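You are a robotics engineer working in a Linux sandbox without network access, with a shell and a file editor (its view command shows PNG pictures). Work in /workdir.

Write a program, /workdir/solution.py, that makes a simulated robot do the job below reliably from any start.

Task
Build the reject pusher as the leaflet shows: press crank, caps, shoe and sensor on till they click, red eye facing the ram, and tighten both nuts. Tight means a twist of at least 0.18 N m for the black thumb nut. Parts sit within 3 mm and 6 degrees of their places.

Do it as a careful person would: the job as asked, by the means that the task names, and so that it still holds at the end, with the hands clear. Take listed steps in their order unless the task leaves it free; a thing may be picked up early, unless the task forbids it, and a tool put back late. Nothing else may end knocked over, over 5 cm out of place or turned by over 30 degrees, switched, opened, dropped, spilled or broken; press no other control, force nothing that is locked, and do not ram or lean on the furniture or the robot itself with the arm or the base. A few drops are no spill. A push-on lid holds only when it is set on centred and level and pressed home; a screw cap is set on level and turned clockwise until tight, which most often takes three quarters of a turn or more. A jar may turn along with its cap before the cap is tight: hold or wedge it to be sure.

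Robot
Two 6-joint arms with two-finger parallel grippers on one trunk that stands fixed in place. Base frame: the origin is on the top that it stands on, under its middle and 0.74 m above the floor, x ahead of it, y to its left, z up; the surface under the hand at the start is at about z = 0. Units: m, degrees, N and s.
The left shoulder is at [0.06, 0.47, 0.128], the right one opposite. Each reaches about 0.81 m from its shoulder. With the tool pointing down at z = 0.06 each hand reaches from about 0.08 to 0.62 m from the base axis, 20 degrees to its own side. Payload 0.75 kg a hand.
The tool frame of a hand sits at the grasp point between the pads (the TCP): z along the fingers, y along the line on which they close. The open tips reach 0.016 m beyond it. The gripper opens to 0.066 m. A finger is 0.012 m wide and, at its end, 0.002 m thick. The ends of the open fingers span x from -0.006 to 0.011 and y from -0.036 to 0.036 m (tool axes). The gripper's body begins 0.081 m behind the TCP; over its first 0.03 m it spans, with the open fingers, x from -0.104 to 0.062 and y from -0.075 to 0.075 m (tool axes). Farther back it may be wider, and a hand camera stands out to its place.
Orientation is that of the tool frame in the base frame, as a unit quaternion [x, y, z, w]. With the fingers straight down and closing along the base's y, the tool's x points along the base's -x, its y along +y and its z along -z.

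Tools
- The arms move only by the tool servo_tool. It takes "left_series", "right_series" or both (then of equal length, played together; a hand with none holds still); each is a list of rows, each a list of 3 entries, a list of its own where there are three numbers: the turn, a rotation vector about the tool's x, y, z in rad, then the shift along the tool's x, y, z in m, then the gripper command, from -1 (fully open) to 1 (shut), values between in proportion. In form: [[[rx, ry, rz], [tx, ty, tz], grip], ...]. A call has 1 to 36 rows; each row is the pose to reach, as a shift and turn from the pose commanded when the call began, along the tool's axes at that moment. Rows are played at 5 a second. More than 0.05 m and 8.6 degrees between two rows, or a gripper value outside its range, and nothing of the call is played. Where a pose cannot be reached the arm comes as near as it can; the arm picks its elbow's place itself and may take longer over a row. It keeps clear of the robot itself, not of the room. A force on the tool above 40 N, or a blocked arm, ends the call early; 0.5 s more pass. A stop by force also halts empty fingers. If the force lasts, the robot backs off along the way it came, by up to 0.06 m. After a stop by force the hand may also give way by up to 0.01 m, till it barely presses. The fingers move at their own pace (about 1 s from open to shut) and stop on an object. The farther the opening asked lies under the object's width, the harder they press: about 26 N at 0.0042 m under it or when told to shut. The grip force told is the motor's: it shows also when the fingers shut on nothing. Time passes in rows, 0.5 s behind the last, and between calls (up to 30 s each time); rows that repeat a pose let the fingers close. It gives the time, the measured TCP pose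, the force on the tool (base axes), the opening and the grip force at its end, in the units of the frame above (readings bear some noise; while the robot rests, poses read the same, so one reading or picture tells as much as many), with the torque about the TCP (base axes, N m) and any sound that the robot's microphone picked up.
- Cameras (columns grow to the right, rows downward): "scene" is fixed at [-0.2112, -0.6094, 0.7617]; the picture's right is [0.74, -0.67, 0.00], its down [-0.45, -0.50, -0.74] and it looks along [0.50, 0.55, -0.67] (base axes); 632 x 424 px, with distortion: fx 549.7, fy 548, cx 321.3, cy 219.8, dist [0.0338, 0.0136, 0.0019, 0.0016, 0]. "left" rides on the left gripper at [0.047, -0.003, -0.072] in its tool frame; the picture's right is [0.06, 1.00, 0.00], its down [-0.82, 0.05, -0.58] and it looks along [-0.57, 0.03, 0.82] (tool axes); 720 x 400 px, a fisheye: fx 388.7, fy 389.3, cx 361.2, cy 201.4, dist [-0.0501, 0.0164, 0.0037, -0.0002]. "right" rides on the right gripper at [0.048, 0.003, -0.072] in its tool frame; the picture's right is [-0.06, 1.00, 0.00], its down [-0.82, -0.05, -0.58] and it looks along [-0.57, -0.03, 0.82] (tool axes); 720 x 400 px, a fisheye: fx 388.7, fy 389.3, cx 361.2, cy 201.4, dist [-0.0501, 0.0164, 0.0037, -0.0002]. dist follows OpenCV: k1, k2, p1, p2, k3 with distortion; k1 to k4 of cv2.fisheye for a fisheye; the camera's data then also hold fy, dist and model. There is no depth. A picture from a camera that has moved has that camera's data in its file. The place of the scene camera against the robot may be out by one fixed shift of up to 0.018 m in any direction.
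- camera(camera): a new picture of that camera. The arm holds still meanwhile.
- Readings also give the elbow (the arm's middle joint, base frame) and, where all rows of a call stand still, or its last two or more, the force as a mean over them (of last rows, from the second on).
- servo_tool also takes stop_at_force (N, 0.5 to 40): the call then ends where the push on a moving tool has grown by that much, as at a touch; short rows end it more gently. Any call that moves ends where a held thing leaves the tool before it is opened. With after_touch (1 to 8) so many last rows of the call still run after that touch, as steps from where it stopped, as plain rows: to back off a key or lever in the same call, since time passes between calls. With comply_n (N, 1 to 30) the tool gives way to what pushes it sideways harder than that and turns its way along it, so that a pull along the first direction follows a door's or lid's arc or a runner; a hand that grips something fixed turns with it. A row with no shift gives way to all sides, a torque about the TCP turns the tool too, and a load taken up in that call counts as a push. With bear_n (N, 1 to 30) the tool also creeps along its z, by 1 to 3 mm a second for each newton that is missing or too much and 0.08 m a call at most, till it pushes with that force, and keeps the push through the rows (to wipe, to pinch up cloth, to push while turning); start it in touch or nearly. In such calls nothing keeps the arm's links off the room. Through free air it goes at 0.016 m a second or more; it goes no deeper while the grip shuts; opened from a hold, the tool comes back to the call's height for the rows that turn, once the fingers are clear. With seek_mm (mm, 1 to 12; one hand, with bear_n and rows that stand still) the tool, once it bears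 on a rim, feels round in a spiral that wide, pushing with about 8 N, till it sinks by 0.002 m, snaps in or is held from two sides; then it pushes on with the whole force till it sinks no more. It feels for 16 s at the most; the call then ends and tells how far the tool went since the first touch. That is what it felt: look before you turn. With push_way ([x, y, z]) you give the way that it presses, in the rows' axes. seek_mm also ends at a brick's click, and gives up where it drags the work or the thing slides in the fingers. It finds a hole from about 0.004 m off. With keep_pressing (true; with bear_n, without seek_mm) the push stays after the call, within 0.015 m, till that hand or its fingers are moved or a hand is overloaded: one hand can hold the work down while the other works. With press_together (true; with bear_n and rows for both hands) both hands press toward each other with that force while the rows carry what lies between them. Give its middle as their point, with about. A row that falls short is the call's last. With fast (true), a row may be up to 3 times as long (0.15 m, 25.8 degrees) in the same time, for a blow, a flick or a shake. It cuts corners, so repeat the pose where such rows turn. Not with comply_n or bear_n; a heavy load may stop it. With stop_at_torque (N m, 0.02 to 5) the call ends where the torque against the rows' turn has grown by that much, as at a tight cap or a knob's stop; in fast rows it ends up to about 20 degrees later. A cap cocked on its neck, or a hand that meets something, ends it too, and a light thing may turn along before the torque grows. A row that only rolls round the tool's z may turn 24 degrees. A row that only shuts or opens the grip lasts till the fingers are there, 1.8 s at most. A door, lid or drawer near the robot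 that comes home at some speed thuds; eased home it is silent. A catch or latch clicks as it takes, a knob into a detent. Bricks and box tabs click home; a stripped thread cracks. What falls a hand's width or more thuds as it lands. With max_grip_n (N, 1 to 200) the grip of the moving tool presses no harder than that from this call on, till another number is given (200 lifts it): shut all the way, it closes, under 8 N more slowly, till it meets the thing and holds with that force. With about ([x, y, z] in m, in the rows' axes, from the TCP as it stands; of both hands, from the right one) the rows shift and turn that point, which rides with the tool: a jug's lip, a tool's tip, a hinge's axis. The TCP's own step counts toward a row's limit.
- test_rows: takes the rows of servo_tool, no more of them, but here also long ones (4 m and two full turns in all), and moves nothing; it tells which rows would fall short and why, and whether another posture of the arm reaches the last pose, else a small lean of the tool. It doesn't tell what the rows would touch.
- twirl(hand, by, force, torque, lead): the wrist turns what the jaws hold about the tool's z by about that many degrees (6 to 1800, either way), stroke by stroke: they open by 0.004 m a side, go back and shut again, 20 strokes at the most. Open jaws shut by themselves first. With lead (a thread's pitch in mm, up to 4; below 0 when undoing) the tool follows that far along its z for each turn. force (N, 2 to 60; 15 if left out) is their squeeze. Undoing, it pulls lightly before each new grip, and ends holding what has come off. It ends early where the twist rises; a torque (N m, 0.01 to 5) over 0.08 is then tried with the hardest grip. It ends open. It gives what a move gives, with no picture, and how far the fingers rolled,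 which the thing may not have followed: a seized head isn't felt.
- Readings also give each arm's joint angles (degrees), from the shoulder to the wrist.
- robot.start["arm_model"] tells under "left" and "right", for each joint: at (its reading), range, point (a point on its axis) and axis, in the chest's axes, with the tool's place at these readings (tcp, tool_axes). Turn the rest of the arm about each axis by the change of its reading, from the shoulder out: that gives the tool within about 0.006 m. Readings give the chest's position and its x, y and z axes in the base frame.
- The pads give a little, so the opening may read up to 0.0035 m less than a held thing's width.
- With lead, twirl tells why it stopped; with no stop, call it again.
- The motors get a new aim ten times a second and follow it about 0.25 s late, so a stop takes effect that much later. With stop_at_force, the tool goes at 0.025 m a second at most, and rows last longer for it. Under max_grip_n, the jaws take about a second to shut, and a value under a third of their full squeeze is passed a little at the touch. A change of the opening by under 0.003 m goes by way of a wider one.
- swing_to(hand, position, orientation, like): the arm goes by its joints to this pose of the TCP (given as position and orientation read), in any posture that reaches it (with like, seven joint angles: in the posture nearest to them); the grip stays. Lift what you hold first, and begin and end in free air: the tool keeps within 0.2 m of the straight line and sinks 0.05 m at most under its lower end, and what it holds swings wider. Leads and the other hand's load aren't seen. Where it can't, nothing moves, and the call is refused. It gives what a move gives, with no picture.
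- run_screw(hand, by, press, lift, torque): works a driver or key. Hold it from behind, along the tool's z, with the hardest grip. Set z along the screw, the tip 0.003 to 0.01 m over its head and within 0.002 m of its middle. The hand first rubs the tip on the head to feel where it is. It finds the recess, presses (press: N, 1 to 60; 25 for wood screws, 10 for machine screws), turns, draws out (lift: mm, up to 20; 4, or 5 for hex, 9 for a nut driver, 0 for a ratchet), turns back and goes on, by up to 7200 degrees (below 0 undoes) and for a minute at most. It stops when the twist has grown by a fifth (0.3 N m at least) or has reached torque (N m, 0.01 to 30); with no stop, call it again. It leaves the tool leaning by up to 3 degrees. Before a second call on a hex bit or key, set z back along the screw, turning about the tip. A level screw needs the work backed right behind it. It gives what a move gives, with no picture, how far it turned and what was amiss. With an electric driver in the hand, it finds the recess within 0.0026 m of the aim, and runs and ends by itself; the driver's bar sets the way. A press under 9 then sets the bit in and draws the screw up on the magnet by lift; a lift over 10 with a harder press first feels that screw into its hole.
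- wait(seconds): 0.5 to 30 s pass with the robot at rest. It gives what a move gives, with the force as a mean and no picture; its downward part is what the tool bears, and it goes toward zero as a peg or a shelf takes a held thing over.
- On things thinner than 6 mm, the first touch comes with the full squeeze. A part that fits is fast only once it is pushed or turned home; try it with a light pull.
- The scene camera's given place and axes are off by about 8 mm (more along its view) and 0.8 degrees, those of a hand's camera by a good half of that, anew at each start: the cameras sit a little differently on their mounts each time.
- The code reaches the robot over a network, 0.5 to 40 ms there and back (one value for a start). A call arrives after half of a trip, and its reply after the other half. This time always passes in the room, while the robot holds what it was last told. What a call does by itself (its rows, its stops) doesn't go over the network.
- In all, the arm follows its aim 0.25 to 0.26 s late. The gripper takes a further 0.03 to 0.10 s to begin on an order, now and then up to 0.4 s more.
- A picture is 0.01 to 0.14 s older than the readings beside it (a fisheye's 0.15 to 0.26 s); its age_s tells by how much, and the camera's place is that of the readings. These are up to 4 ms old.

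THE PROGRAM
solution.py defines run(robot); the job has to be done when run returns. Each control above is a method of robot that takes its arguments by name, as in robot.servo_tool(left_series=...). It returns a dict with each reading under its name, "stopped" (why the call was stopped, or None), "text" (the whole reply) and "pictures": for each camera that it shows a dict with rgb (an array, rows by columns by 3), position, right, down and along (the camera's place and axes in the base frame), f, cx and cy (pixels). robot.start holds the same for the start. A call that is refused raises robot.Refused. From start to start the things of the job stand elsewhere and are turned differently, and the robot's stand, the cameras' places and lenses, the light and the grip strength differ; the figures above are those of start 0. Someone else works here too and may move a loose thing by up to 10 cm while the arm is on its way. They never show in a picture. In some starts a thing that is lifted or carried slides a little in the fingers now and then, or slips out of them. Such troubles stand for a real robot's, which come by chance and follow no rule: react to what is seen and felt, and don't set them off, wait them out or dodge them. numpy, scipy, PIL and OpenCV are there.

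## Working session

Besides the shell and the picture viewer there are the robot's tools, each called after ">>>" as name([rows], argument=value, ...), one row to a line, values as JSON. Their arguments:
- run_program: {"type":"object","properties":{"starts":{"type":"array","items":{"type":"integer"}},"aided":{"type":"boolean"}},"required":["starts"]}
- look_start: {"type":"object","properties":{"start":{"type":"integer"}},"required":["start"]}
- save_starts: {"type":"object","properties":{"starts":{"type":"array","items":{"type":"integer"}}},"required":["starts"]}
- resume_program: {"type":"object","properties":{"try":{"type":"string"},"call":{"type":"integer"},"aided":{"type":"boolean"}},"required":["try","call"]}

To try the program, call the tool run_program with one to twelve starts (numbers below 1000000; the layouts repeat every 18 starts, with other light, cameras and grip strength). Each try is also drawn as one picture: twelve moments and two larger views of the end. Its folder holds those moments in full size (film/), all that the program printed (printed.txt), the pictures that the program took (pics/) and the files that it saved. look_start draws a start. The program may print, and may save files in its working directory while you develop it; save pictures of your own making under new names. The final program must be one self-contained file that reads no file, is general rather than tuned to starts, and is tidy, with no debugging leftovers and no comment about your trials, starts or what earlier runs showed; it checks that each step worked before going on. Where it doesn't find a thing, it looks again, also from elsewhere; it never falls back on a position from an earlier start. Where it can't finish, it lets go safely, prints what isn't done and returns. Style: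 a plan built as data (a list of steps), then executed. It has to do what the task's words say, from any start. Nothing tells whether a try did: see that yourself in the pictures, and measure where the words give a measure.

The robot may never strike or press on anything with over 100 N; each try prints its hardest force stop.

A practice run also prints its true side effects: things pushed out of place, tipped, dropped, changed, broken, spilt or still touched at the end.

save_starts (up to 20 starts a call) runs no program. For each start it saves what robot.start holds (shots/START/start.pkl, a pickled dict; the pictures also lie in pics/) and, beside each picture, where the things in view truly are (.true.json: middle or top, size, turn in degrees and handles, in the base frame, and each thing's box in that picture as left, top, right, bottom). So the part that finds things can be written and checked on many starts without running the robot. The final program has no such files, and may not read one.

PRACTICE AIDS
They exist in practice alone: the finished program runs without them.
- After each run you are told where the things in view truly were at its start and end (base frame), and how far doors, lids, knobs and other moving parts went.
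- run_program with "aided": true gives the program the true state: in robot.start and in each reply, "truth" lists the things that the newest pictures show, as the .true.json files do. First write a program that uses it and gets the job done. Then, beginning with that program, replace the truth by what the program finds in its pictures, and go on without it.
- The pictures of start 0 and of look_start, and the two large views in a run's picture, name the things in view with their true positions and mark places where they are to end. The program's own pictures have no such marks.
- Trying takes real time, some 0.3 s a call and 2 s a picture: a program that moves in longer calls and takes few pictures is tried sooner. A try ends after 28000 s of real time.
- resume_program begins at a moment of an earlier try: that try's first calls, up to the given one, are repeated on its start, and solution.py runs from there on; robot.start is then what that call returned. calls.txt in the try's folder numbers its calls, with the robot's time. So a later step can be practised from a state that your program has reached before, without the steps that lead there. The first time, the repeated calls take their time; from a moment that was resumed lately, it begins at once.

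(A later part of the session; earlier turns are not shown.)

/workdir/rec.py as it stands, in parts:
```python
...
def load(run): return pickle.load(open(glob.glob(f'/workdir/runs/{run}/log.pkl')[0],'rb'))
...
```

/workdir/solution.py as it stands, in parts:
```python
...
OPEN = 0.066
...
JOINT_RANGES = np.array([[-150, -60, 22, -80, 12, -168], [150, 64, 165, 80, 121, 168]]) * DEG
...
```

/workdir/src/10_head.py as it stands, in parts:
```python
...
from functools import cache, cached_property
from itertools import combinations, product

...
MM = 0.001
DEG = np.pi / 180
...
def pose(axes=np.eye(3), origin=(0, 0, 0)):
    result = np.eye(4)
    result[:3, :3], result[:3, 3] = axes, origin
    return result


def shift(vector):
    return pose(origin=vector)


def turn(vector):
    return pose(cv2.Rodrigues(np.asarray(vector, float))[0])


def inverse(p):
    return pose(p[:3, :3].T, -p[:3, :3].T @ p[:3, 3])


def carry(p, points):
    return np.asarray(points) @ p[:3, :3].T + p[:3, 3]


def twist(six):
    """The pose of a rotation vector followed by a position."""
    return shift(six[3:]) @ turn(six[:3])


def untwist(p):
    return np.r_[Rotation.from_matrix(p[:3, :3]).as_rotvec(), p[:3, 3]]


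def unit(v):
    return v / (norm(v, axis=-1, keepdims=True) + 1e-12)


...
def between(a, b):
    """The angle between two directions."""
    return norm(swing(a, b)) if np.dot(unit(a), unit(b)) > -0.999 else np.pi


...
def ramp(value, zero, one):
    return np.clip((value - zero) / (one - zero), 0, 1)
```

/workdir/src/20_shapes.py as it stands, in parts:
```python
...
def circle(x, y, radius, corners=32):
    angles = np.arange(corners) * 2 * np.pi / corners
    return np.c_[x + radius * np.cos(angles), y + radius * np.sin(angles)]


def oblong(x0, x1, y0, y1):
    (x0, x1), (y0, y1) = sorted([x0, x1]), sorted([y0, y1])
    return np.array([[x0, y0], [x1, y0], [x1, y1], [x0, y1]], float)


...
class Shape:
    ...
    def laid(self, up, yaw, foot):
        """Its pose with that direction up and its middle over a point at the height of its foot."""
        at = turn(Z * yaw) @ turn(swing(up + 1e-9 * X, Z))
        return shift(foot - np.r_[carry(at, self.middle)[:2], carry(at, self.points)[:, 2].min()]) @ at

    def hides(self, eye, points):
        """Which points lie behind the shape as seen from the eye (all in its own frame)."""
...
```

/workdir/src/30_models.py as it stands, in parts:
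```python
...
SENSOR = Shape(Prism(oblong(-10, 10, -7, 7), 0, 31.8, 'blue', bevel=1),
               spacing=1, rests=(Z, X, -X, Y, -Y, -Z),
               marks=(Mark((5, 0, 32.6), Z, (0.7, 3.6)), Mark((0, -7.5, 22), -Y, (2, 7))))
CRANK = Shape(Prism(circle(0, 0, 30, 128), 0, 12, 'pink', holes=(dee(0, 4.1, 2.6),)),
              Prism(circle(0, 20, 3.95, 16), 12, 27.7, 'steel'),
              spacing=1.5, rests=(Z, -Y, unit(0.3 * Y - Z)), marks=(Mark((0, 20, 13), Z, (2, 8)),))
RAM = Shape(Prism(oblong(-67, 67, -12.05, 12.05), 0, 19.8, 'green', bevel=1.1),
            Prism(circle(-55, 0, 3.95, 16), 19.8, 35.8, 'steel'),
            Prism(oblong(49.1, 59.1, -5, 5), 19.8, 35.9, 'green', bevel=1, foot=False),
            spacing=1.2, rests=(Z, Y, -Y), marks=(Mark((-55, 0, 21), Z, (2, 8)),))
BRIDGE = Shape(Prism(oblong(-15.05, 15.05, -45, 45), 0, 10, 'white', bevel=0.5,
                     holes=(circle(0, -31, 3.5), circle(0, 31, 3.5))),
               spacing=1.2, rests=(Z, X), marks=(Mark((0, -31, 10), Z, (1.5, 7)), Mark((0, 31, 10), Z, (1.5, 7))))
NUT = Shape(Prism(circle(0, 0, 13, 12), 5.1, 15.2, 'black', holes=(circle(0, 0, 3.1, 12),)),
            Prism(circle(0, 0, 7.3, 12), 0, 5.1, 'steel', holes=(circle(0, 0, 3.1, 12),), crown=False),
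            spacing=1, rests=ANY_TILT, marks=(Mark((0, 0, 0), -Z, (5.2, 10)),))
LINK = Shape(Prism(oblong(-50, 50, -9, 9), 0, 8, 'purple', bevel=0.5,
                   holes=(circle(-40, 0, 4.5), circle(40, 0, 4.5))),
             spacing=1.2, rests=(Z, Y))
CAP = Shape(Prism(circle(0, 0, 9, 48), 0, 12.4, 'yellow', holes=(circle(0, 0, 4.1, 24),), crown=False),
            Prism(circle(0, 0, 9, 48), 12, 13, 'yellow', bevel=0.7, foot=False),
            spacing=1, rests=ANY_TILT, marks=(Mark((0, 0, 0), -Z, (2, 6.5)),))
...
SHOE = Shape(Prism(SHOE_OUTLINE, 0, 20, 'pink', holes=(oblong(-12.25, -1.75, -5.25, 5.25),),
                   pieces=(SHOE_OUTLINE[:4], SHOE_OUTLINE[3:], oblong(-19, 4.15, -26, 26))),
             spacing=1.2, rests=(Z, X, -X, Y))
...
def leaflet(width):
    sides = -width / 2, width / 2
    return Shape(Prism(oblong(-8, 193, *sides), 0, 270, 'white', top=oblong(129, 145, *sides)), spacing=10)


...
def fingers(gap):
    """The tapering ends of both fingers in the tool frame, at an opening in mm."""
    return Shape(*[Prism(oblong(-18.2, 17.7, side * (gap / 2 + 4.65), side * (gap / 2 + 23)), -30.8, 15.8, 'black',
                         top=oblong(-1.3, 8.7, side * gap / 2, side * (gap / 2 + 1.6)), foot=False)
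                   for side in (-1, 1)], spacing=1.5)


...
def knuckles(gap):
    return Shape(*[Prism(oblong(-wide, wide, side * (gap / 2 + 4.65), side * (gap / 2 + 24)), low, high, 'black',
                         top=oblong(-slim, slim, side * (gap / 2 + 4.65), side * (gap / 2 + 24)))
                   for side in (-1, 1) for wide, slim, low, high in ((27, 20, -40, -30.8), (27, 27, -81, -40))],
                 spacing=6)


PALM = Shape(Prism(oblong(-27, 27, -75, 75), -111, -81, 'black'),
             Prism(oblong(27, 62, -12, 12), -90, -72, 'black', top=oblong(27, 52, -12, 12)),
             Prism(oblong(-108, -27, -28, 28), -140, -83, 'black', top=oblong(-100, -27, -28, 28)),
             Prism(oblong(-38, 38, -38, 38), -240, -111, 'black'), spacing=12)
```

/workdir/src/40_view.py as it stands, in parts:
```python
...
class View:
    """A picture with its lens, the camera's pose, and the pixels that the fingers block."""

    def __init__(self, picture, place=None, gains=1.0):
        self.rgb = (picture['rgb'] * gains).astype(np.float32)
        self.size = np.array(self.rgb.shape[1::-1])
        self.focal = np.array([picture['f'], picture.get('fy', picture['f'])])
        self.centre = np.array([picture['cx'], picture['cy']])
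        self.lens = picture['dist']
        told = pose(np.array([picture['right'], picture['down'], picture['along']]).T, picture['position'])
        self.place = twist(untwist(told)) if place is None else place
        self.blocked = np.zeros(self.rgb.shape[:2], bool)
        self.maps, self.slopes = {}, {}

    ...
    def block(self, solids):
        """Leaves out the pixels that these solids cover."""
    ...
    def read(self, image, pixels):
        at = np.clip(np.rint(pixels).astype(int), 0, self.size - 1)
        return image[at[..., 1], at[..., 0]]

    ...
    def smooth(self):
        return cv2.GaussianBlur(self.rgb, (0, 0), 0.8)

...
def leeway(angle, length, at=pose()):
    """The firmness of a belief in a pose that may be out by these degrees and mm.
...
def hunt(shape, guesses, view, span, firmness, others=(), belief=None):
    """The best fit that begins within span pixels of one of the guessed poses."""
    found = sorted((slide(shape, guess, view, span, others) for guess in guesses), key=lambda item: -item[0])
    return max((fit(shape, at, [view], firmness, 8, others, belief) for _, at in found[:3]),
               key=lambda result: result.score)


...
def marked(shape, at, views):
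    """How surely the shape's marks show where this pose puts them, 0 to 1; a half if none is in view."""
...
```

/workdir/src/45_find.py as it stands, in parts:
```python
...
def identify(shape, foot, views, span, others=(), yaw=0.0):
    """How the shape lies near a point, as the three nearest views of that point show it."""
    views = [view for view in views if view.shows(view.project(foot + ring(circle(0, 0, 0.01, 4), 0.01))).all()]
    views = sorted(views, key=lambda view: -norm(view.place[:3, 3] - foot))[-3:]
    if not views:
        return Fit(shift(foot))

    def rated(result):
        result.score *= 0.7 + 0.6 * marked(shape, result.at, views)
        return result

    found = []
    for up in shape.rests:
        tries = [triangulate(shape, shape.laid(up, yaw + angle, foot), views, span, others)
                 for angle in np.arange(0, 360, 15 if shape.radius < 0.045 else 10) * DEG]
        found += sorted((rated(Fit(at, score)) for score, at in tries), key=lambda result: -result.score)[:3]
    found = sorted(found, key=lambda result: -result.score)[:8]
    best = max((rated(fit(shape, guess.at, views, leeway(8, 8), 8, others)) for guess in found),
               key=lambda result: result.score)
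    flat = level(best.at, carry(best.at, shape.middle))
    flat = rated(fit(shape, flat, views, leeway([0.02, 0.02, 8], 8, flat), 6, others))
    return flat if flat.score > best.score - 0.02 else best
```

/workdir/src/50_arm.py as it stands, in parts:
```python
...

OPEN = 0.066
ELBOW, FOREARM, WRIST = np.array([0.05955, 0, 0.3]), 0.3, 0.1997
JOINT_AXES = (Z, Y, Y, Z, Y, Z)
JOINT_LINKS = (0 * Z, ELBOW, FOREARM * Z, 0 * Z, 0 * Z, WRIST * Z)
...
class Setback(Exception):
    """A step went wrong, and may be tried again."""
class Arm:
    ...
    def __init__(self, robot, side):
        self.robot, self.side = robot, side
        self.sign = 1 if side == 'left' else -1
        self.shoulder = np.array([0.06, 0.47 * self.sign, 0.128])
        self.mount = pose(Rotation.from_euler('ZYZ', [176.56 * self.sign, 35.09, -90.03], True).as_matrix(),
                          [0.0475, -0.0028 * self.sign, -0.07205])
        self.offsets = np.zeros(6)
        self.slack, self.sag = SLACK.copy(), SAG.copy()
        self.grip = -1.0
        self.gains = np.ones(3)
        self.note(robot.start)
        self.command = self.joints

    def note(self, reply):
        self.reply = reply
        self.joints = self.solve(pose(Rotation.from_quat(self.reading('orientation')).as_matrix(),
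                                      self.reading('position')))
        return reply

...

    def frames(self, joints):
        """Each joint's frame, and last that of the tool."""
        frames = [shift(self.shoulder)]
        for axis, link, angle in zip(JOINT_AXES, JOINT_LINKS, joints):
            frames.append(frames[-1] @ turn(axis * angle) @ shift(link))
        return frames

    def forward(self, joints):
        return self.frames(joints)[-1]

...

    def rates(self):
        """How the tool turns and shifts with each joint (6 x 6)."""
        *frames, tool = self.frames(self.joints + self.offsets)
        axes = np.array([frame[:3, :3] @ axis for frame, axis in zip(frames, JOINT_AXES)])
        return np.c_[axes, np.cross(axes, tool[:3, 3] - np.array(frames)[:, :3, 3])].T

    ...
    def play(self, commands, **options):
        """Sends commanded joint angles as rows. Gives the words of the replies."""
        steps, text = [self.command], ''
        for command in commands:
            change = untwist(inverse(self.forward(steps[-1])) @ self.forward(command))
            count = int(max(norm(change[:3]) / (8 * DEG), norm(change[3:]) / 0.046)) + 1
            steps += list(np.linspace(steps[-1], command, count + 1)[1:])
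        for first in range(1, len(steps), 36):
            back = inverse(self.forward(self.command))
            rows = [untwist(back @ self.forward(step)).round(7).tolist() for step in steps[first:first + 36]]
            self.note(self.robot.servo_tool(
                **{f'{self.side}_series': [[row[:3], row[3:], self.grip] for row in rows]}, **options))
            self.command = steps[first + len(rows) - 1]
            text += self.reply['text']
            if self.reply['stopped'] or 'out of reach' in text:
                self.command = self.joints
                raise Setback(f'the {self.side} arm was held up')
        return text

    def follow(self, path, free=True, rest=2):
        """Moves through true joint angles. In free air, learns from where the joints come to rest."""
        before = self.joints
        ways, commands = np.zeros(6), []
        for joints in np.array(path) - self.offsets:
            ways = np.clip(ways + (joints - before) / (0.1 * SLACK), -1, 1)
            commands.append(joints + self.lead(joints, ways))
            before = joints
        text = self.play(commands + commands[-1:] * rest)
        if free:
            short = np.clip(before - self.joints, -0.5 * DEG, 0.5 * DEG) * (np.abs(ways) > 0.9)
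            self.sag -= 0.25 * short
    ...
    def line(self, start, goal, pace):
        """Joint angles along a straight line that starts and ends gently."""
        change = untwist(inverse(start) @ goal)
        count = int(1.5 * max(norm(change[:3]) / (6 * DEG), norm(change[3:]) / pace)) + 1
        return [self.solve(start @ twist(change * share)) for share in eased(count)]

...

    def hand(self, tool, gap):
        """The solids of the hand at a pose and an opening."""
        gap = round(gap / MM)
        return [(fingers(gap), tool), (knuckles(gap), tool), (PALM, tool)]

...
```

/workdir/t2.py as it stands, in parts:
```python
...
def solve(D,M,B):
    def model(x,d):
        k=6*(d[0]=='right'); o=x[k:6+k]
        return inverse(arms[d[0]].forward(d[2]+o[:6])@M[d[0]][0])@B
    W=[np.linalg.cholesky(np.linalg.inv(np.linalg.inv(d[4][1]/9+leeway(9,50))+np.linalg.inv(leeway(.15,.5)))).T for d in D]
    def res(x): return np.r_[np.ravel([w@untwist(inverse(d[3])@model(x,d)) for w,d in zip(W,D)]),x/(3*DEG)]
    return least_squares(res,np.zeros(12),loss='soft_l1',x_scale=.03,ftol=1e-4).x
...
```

```bash
cd /workdir; cat > ed.py <<'E'
def sub(f,a,b):
    import glob
    f=glob.glob(f'/workdir/src/{f}*.py')[0] if f[0].isdigit() else f
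    s=open(f).read(); assert s.count(a)==1,(f,s.count(a),a[:60]); open(f,'w').write(s.replace(a,b))
def cut(f,a,b,new):
    """replace from the start of a up to (not including) b"""
    import glob
    f=glob.glob(f'/workdir/src/{f}*.py')[0] if f[0].isdigit() else f
    s=open(f).read(); i=s.index(a); j=s.index(b,i+1) if b else len(s); open(f,'w').write(s[:i]+new+s[j:])
E
python - <<'E'
from ed import *
sub('50','''OPEN = 0.066
''','''OPEN = 0.066
DOWN = pose(np.diag([-1.0, 1, -1]))
''')
sub('50','''        self.grip = -1.0
        self.gains = np.ones(3)
''','''        self.grip = -1.0
        self.gains = np.ones(3)
        self.home = shift([0.34, 0.39 * self.sign, 0.25]) @ DOWN
        self.load = None  # the shape that the hand holds, and its pose in the tool frame
''')
sub('50','''    def frames(self, joints):''','''    def find_camera(self):
        """Learns the camera's colour cast, and its place from where it shows the fingers."""
        view = View(self.picture(), self.mount)
        colours = view.smooth[(view.smooth.min(2) > 40) & (view.smooth.max(2) < 240)]
        self.gains = 1 / np.median(colours / colours.mean(1, keepdims=True), 0)
        guesses = [shift(self.mount[:3, 2] * depth * MM) for depth in range(-15, 16, 3)]
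        found = hunt(fingers(round(self.gap / MM)), guesses, view, 45, leeway(0.35, 4), belief=pose())
        if found.score < 0.5:
            raise Setback(f'the {self.side} camera does not show the fingers clearly')
        self.mount = inverse(found.at) @ self.mount

    def frames(self, joints):''')
sub('50','''    def rates(self):''','''    def nearest(self, tool):
        """The allowed joint angles that come nearest to a pose."""
        return np.clip(self.solve(tool), *JOINT_RANGES)

    def strain(self, tool):
        """How awkward a pose is for the arm; infinite where it is out of reach."""
        joints = self.solve(tool)
        spare = np.minimum(joints - JOINT_RANGES[0], JOINT_RANGES[1] - joints)
        return np.inf if spare.min() < 0 else np.sum(ramp(spare, 15 * DEG, 0) ** 2) + 0.03 * joints[5] ** 2

    def rates(self):''')
sub('50','''            if self.reply['stopped'] or 'out of reach' in text:
                self.command = self.joints
                raise Setback(f'the {self.side} arm was held up')
        return text
''','''            if self.reply['stopped'] or 'out of reach' in text:
                self.command = self.joints
                raise Setback(self.reply['stopped'] or f'the {self.side} arm fell short')
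        return text

    def roll(self, angle, **options):
        """Turns the last joint alone to an angle. Tells whether a rising twist ended it early."""
        by = angle - self.offsets[5] - self.command[5]
        shares = np.linspace(0, 1, int(abs(by) / (22 * DEG)) + 2)
        rows = [[[0, 0, by * share], [0, 0, 0], self.grip] for share in [*shares[1:], 1.0]]
        stopped = self.note(self.robot.servo_tool(**{f'{self.side}_series': rows}, **options))['stopped']
        self.command = self.joints if stopped else self.command + by * np.eye(6)[5]
        if stopped and 'torque' not in stopped:
            raise Setback(stopped)
        return bool(stopped)
''')
sub('50',"return [self.solve(start @ twist(change * share)) for share in eased(count)]","return [self.nearest(start @ twist(change * share)) for share in eased(count)]")
cut('50','    def hand(self, tool, gap):',None,'''    def sweep(self, start, goal):
        """Joint angles from one set to another, starting and ending gently."""
        change = untwist(inverse(self.forward(start)) @ self.forward(goal))
        rows = max(norm(change[3:]) / 0.04, norm(change[:3]) / (8 * DEG), np.abs(goal - start).max() / (12 * DEG))
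        return [start + (goal - start) * share for share in eased(int(1.5 * rows) + 1)]

    @property
    def carried(self):
        """The load as a list of solids."""
        return [(self.load[0], self.tool @ self.load[1])] if self.load else []

    def picture(self):
        return self.robot.camera(camera=self.side)['pictures'][self.side]

    def look(self):
        view = View(self.picture(), self.tool @ self.mount, self.gains)
        view.block(hand(self.tool, self.gap)[:2])
        return view


def hand(tool, gap):
    """The solids of a hand at a pose and an opening."""
    gap = round(gap / MM)
    return [(fingers(gap), tool), (knuckles(gap), tool), (PALM, tool)]


def eased(count):
    shares = np.arange(1, count + 1) / count
    return shares * shares * (3 - 2 * shares)


''')
cut('40',"    def __init__(self, picture, place=None","        self.blocked = np.zeros",'''    def __init__(self, picture, place, gains=1.0):
        self.rgb = (picture['rgb'] * gains).astype(np.float32)
        self.size = np.array(self.rgb.shape[1::-1])
        self.focal = np.array([picture['f'], picture['fy']])
        self.centre = np.array([picture['cx'], picture['cy']])
        self.lens = picture['dist']
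        self.place = place
''')
sub('30',"oblong(-8, 193, *sides), 0, 270, 'white', top=oblong(129, 145, *sides))","oblong(-3, 193, *sides), 0, 270, 'white', top=oblong(122, 145, *sides))")
sub('45',"circle(0, 0, 0.01, 4), 0.01)","circle(0, 0, 0.004, 4), 0.006)")
sub('45',"result.score *= 0.7 + 0.6 * marked(shape, result.at, views)","result.score *= (0.7 + 0.6 * marked(shape, result.at, views)) * (0.9 + 0.1 * ramp(result.at[2, 2], 0.8, 0.95))")
E
cat > src/35_parts.py <<'E'
# ---------------------------------------------------------------- the parts and their seats

PAD = np.array([3.5, 0, 12]) * MM  # the point of the tool that takes hold, near the fingertips
ALL_ROUND = range(0, 360, 15)


@dataclass
class Pinch:
    """A place to take a part: a point (mm), the headings of the hand (degrees) and the width (mm)."""
    point: tuple
    headings: tuple
    width: float
    spare: bool = False  # good only for moving the part to a better spot


@dataclass
class Grip:
    at: np.ndarray  # the tool in the part's frame
    width: float
    lean: float
    spare: bool
    cost: float


@dataclass(eq=False)
class Part:
    name: str
    shape: Shape
    seat: np.ndarray              # its pose on the base when mounted
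    entry: float                  # how far above the seat it first meets its pins or walls
    pinches: tuple
    twins: tuple = (0,)           # the turns (degrees) that leave it the same
    holes: tuple = ((0, 0, 0),)   # its points that have to be lined up (mm)
    rides: float = 0.0            # the share of the ram's play that its seat follows
    turns: bool = False           # whether it is held on its axis, to be turned

    @cached_property
    def grips(self):
        pad = PAD * [not self.turns, 1, 1]
        return [Grip(shift(np.array(pinch.point) * MM + Z * rise * MM) @ turn(Z * way * DEG) @ turn(Y * lean * DEG)
                     @ DOWN @ shift(-(PAD if lean else pad)), pinch.width * MM, abs(lean) * DEG,
                     pinch.spare or abs(lean) > (0 if self.turns else 30), 0.3 * rise + 0.25 * rank)
                for rank, pinch in enumerate(self.pinches)
                for way, lean, rise in product(pinch.headings, range(-90, 91, 15), (0, 2.5))]


def seat(x, y, z, yaw=0.0):
    return shift(np.array([x, y, z]) * MM) @ turn(Z * yaw * DEG)


ALONG, ACROSS = (0, 180), (90, 270)
PARTS = {part.name: part for part in (
    Part('sensor', SENSOR, seat(-19.9, 41.15, 18), 8.2 * MM,
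         (Pinch((0, 0, 22), ALONG, 14.5), Pinch((0, 0, 22), ACROSS, 20)), holes=((-10, 0, 0), (10, 0, 0))),
    Part('crank', CRANK, seat(-75, 0, 36), 11.2 * MM,
         (Pinch((0, 0, 6.5), ALL_ROUND, 60), Pinch((0, 20, 19), ALL_ROUND[::2], 8, spare=True))),
    Part('ram', RAM, seat(57.46, 0, 28), 20.5 * MM,
         (Pinch((-30, 0, 10), ALONG, 24), Pinch((0, 0, 10), ALONG, 24, spare=True),
          Pinch((35, 0, 10), ALONG, 24, spare=True), Pinch((54.1, 0, 29), ACROSS, 10, spare=True),
          Pinch((-55, 0, 29), ACROSS, 8, spare=True)), holes=((-55, 0, 0), (10, 0, 0))),
    Part('bridge', BRIDGE, seat(62.45, 0, 48.5), 18.1 * MM,
         (Pinch((0, 0, 6.5), ACROSS, 30), Pinch((0, -25, 6.5), ACROSS, 30, spare=True),
          Pinch((0, 25, 6.5), ACROSS, 30, spare=True)), ALONG, ((0, -31, 0), (0, 31, 0))),
    *[Part(name, NUT, seat(62.45, y, 58.4), 8.2 * MM, (Pinch((0, 0, 9), ALL_ROUND, 25.5),), ALL_ROUND[::2], turns=True)
      for name, y in (('first nut', 31.05), ('second nut', -31.05))],
    Part('link', LINK, seat(-36.27, 10, 48, -14.48), 16 * MM,
         (Pinch((0, 0, 5), ALONG, 18),), ALONG, ((-40, 0, 0), (40, 0, 0)), rides=0.5),
    *[Part(name, CAP, seat(x, y, 56.5), 7.5 * MM, (Pinch((0, 0, 7), ALL_ROUND, 18),), ALL_ROUND[::2], rides=rides)
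      for name, x, y, rides in (('crank cap', -75, 20, 0), ('ram cap', 2.46, 0, 1))],
    Part('shoe', SHOE, seat(118.56, 0, 48), 16 * MM,
         (Pinch((-7, 0, 11), ALONG, 52), Pinch((-5.5, 0, 11), ACROSS, 27, spare=True)), holes=((-7, 0, 0),), rides=1))}


E
cat > src/60_plan.py <<'E'
# ---------------------------------------------------------------- planning grips and paths

HALF_WIDTH = 0.59   # the hands stay within the robot's own width
CRUISE = 0.09       # fingertips and loads travel above this height


class Room:
    """The solids that a hand and its load have to keep clear of."""

    def __init__(self, solids):
        self.solids = [(shape, inverse(at), carry(at, shape.points)) for shape, at in solids]
        self.boxes = np.array([(points.min(0), points.max(0)) for _, _, points in self.solids])

    def gap(self, shape, at):
        """How near a solid comes to the others, the table or the sides; 0.02 at the most."""
        points = carry(at, shape.points)
        low, high = points.min(0) - 0.02, points.max(0) + 0.02
        least = min(0.02, points[:, 2].min(), HALF_WIDTH - np.abs(points[:, 1]).max())
        for k in np.flatnonzero(np.all((self.boxes[:, 0] < high) & (self.boxes[:, 1] > low), 1)):
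            if least < 0:
                break
            other, into, edges = self.solids[k]
            edges = edges[np.all((edges > low) & (edges < high), 1)]
            least = min(least, other.gap(carry(into, points)).min(),
                        shape.gap(carry(inverse(at), edges)).min(initial=1))
        return least

    def fits(self, tool, opening, margin):
        """Whether a hand has room; its bulky parts need more than its fingertips."""
        return all(self.gap(*solid) >= margin + more
                   for solid, more in zip(hand(tool, opening)[::-1], (7 * MM, 3 * MM, 0)))

    def free_spots(self):
        """Points of the bare table, and how much room there is around each."""
        spots = np.array(list(product(np.arange(0.06, 0.47, 0.02), np.arange(-0.46, 0.47, 0.02), [0])))
        room = np.min([shape.gap(carry(into, spots + 5 * MM * Z)) for shape, into, _ in self.solids], 0)
        return spots[room > 0.03], room[room > 0.03]


@dataclass
class Move:
    """How a part gets from where it lies to a target."""
    arm: Arm
    grip: Grip
    opening: float
    target: np.ndarray = None
    seat: np.ndarray = None  # the target in the base's frame, where it is the part's seat


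def drawn_back(shape, grip, by):
    """The grip moved back along the fingers, till their tips are that far clear of the part around them."""
    points = carry(inverse(grip.at), shape.points)
    return grip.at @ shift(Z * (points[np.abs(points[:, 0]) < 0.022, 2].min() - 0.016 - by))


def effort(arm, shape, grip, at):
    """How awkward it is to take or leave a part at a pose; infinite where the arm can't."""
    tool = at @ grip.at
    tilt = between(tool[:3, 2], -Z)
    if tilt > 56 * DEG or (strain := arm.strain(tool)) == np.inf:
        return np.inf
    strains = strain, arm.strain(at @ drawn_back(shape, grip, 6 * MM)), arm.strain(shift(0.026 * Z) @ tool)
    return 0.5 * max(strains) + (tilt / (25 * DEG)) ** 2


def has_room(room, shape, grip, at, opening, margin):
    """Whether the hand can come in at that opening and close."""
    tools = [at @ grip.at, at @ drawn_back(shape, grip, -4 * MM), at @ drawn_back(shape, grip, 12 * MM)]
    return (all(room.fits(tool, opening, margin) for tool in tools)
            and all(room.fits(tools[0], gap, margin) for gap in (grip.width, (grip.width + opening) / 2)))


def ways_to_take(arms, room, part, at, shunned=()):
    """The moves that can pick a part up, as yet without targets, each with its cost; the cheapest first."""
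    found = []
    options = [(effort(arm, part.shape, grip, at) + grip.cost
                + sum(ramp(norm(untwist(inverse(grip.at) @ bad.at)), 0.7, 0) for bad in shunned), arm, grip)
               for arm, grip in product(arms, part.grips)]
    for cost, arm, grip in sorted(options, key=lambda option: option[0]):
        if cost == np.inf or len(found) >= 150:
            break
        for more, margin, price in ((20, 2.4, 0), (20, 0.6, 0.3), (10, 2.4, 0.5), (8, 0.6, 1.2)):
            opening = min(OPEN, grip.width + more * MM)
            if has_room(room, part.shape, grip, at, opening, margin * MM):
                found.append((cost + price, Move(arm, grip, opening)))
                break
    return sorted(found, key=lambda option: option[0])


def way_to_seat(takes, room, part, base):
    """The cheapest of the moves that can bring the part to its seat, if any can."""
    options = []
    for (cost, move), twin in product(takes, part.twins):
        if not move.grip.spare:
            seat = part.seat @ turn(Z * twin * DEG)
            looks_away = (seat @ move.grip.at)[:2, 0] @ -seat[:2, 3] / 0.25
            options.append((cost + looks_away + 1.5 * effort(move.arm, part.shape, move.grip, base @ seat), move, seat))
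    options = sorted((option for option in options if option[0] < np.inf), key=lambda option: option[0])
    for margin, (_, move, seat) in product((2 * MM, 0.6 * MM), options[:200]):
        if has_room(room, part.shape, move.grip, base @ seat, min(OPEN, move.grip.width + 7 * MM), margin):
            return Move(move.arm, move.grip, move.opening, base @ seat, seat)
    return None


def way_to_spot(takes, room, part, up, taker, near):
    """A move that sets the part down with that side up, well in reach of the arm that takes it next."""
    spots, around = room.free_spots()
    reach = norm(spots[:, :2] - taker.shoulder[:2], axis=1)
    prices = (25 * np.maximum(np.abs(reach - 0.39) - 0.08, 0) + 2 * norm(spots - near, axis=1)
              + 1.5 * ramp(around, part.shape.radius + 0.04, 0.03))
    takes = [(cost, move) for cost, move in takes if between(move.grip.at[:3, 2], -up) < 56 * DEG][:12]
    lying = [part.shape.laid(up, yaw * DEG, 0 * Z) for yaw in ALL_ROUND[::2]]
    for batch in np.array_split(np.argsort(prices), len(prices) // 12 + 1):
        options = [(cost + prices[k] + effort(move.arm, part.shape, move.grip, target), move, target)
                   for k, (cost, move), at in product(batch, takes, lying) for target in [shift(spots[k]) @ at]]
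        for cost, move, target in sorted(options, key=lambda option: option[0])[:300]:
            if (cost < np.inf and room.gap(part.shape, shift(0.012 * Z) @ target) > 0.011
                    and has_room(room, part.shape, move.grip, target, min(OPEN, move.grip.width + 0.02), 0.3 * MM)):
                return Move(move.arm, move.grip, move.opening, target)
    return None


def way_through(arm, room, goal):
    """Joint angles that take the hand and its load over everything to a pose."""
    def solids(joints):
        tool = arm.forward(joints)
        return hand(tool, arm.gap) + ([(arm.load[0], tool @ arm.load[1])] if arm.load else [])

    def gap(joints):
        return min(room.gap(*solid) for solid in solids(joints))

    def raised(joints, height):
        for _ in range(2):
            lowest = min(carry(at, shape.points)[:, 2].min() for shape, at in solids(joints))
            joints = arm.nearest(shift(Z * max(height - lowest, 0)) @ arm.forward(joints))
        return joints

    start, end = arm.joints + arm.offsets, arm.nearest(goal)
    needed = min(0.012, 0.7 * gap(start) - 0.3 * MM, 0.7 * gap(end) - 0.3 * MM)
    hub = arm.solve(shift([0.25, 0.22 * arm.sign, 0.24]) @ DOWN)[:5]
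    for via, height in product(([], [np.r_[hub, start[5]], np.r_[hub, end[5]]]), (CRUISE, 0.15, 0.22, 0)):
        stops = [start, raised(start, height), *via, raised(end, height), end]
        path = [joints for a, b in pairwise(stops) if norm(a - b) > 1e-4 for joints in arm.sweep(a, b)] or [end]
        if all(gap(joints) >= needed for joints in path):
            return path
    raise Setback(f'the {arm.side} arm has no free way')


def viewpoints(arm, room, point, distance, count):
    """Tool poses from which the camera sees a point from well apart, in an easy order."""
    aim = turn(-Y * 19 * DEG)[:3, 2]
    options = []
    for yaw, pitch, roll, farther in product(ALL_ROUND, (-15, 0, -30, 20), (0, -22, 22), (0, 0.05, 0.11)):
        axes = turn(Z * yaw * DEG) @ turn(Y * pitch * DEG) @ turn(X * roll * DEG) @ DOWN
        tool = shift(point) @ axes @ shift(-arm.mount[:3, 3] - aim * (distance + farther))
        cost = 0.3 * arm.strain(tool) + abs(pitch + 15) / 60 + abs(roll) / 90 + farther * 10
        if cost < np.inf and tool[2, 3] > 0.075:
            options.append((cost, tool, axes[:3, :3] @ aim))
    chosen = []
    while options and len(chosen) < count:
        options.sort(key=lambda option: -option[0] - sum(4 * ramp(option[2] @ ray, 0.72, 1) for _, _, ray in chosen))
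        while options:
            option = options.pop()
            eye = (option[1] @ arm.mount)[:3, 3]
            if room.fits(option[1], OPEN, 0.012) and not any(
                    shape.hides(carry(into, eye), carry(into, [point + 0.03 * unit(eye - point)]))
                    for shape, into, _ in room.solids):
                chosen.append(option)
                break
    tools = sorted((tool for _, tool, _ in chosen), key=lambda tool: arm.solve(tool)[5])
    return tools[::-1] if arm.joints[5] > 0 else tools


E
sed -i 's/from itertools import combinations, product/from itertools import combinations, pairwise, product/' src/10_head.py
```

```text
(no output)
```

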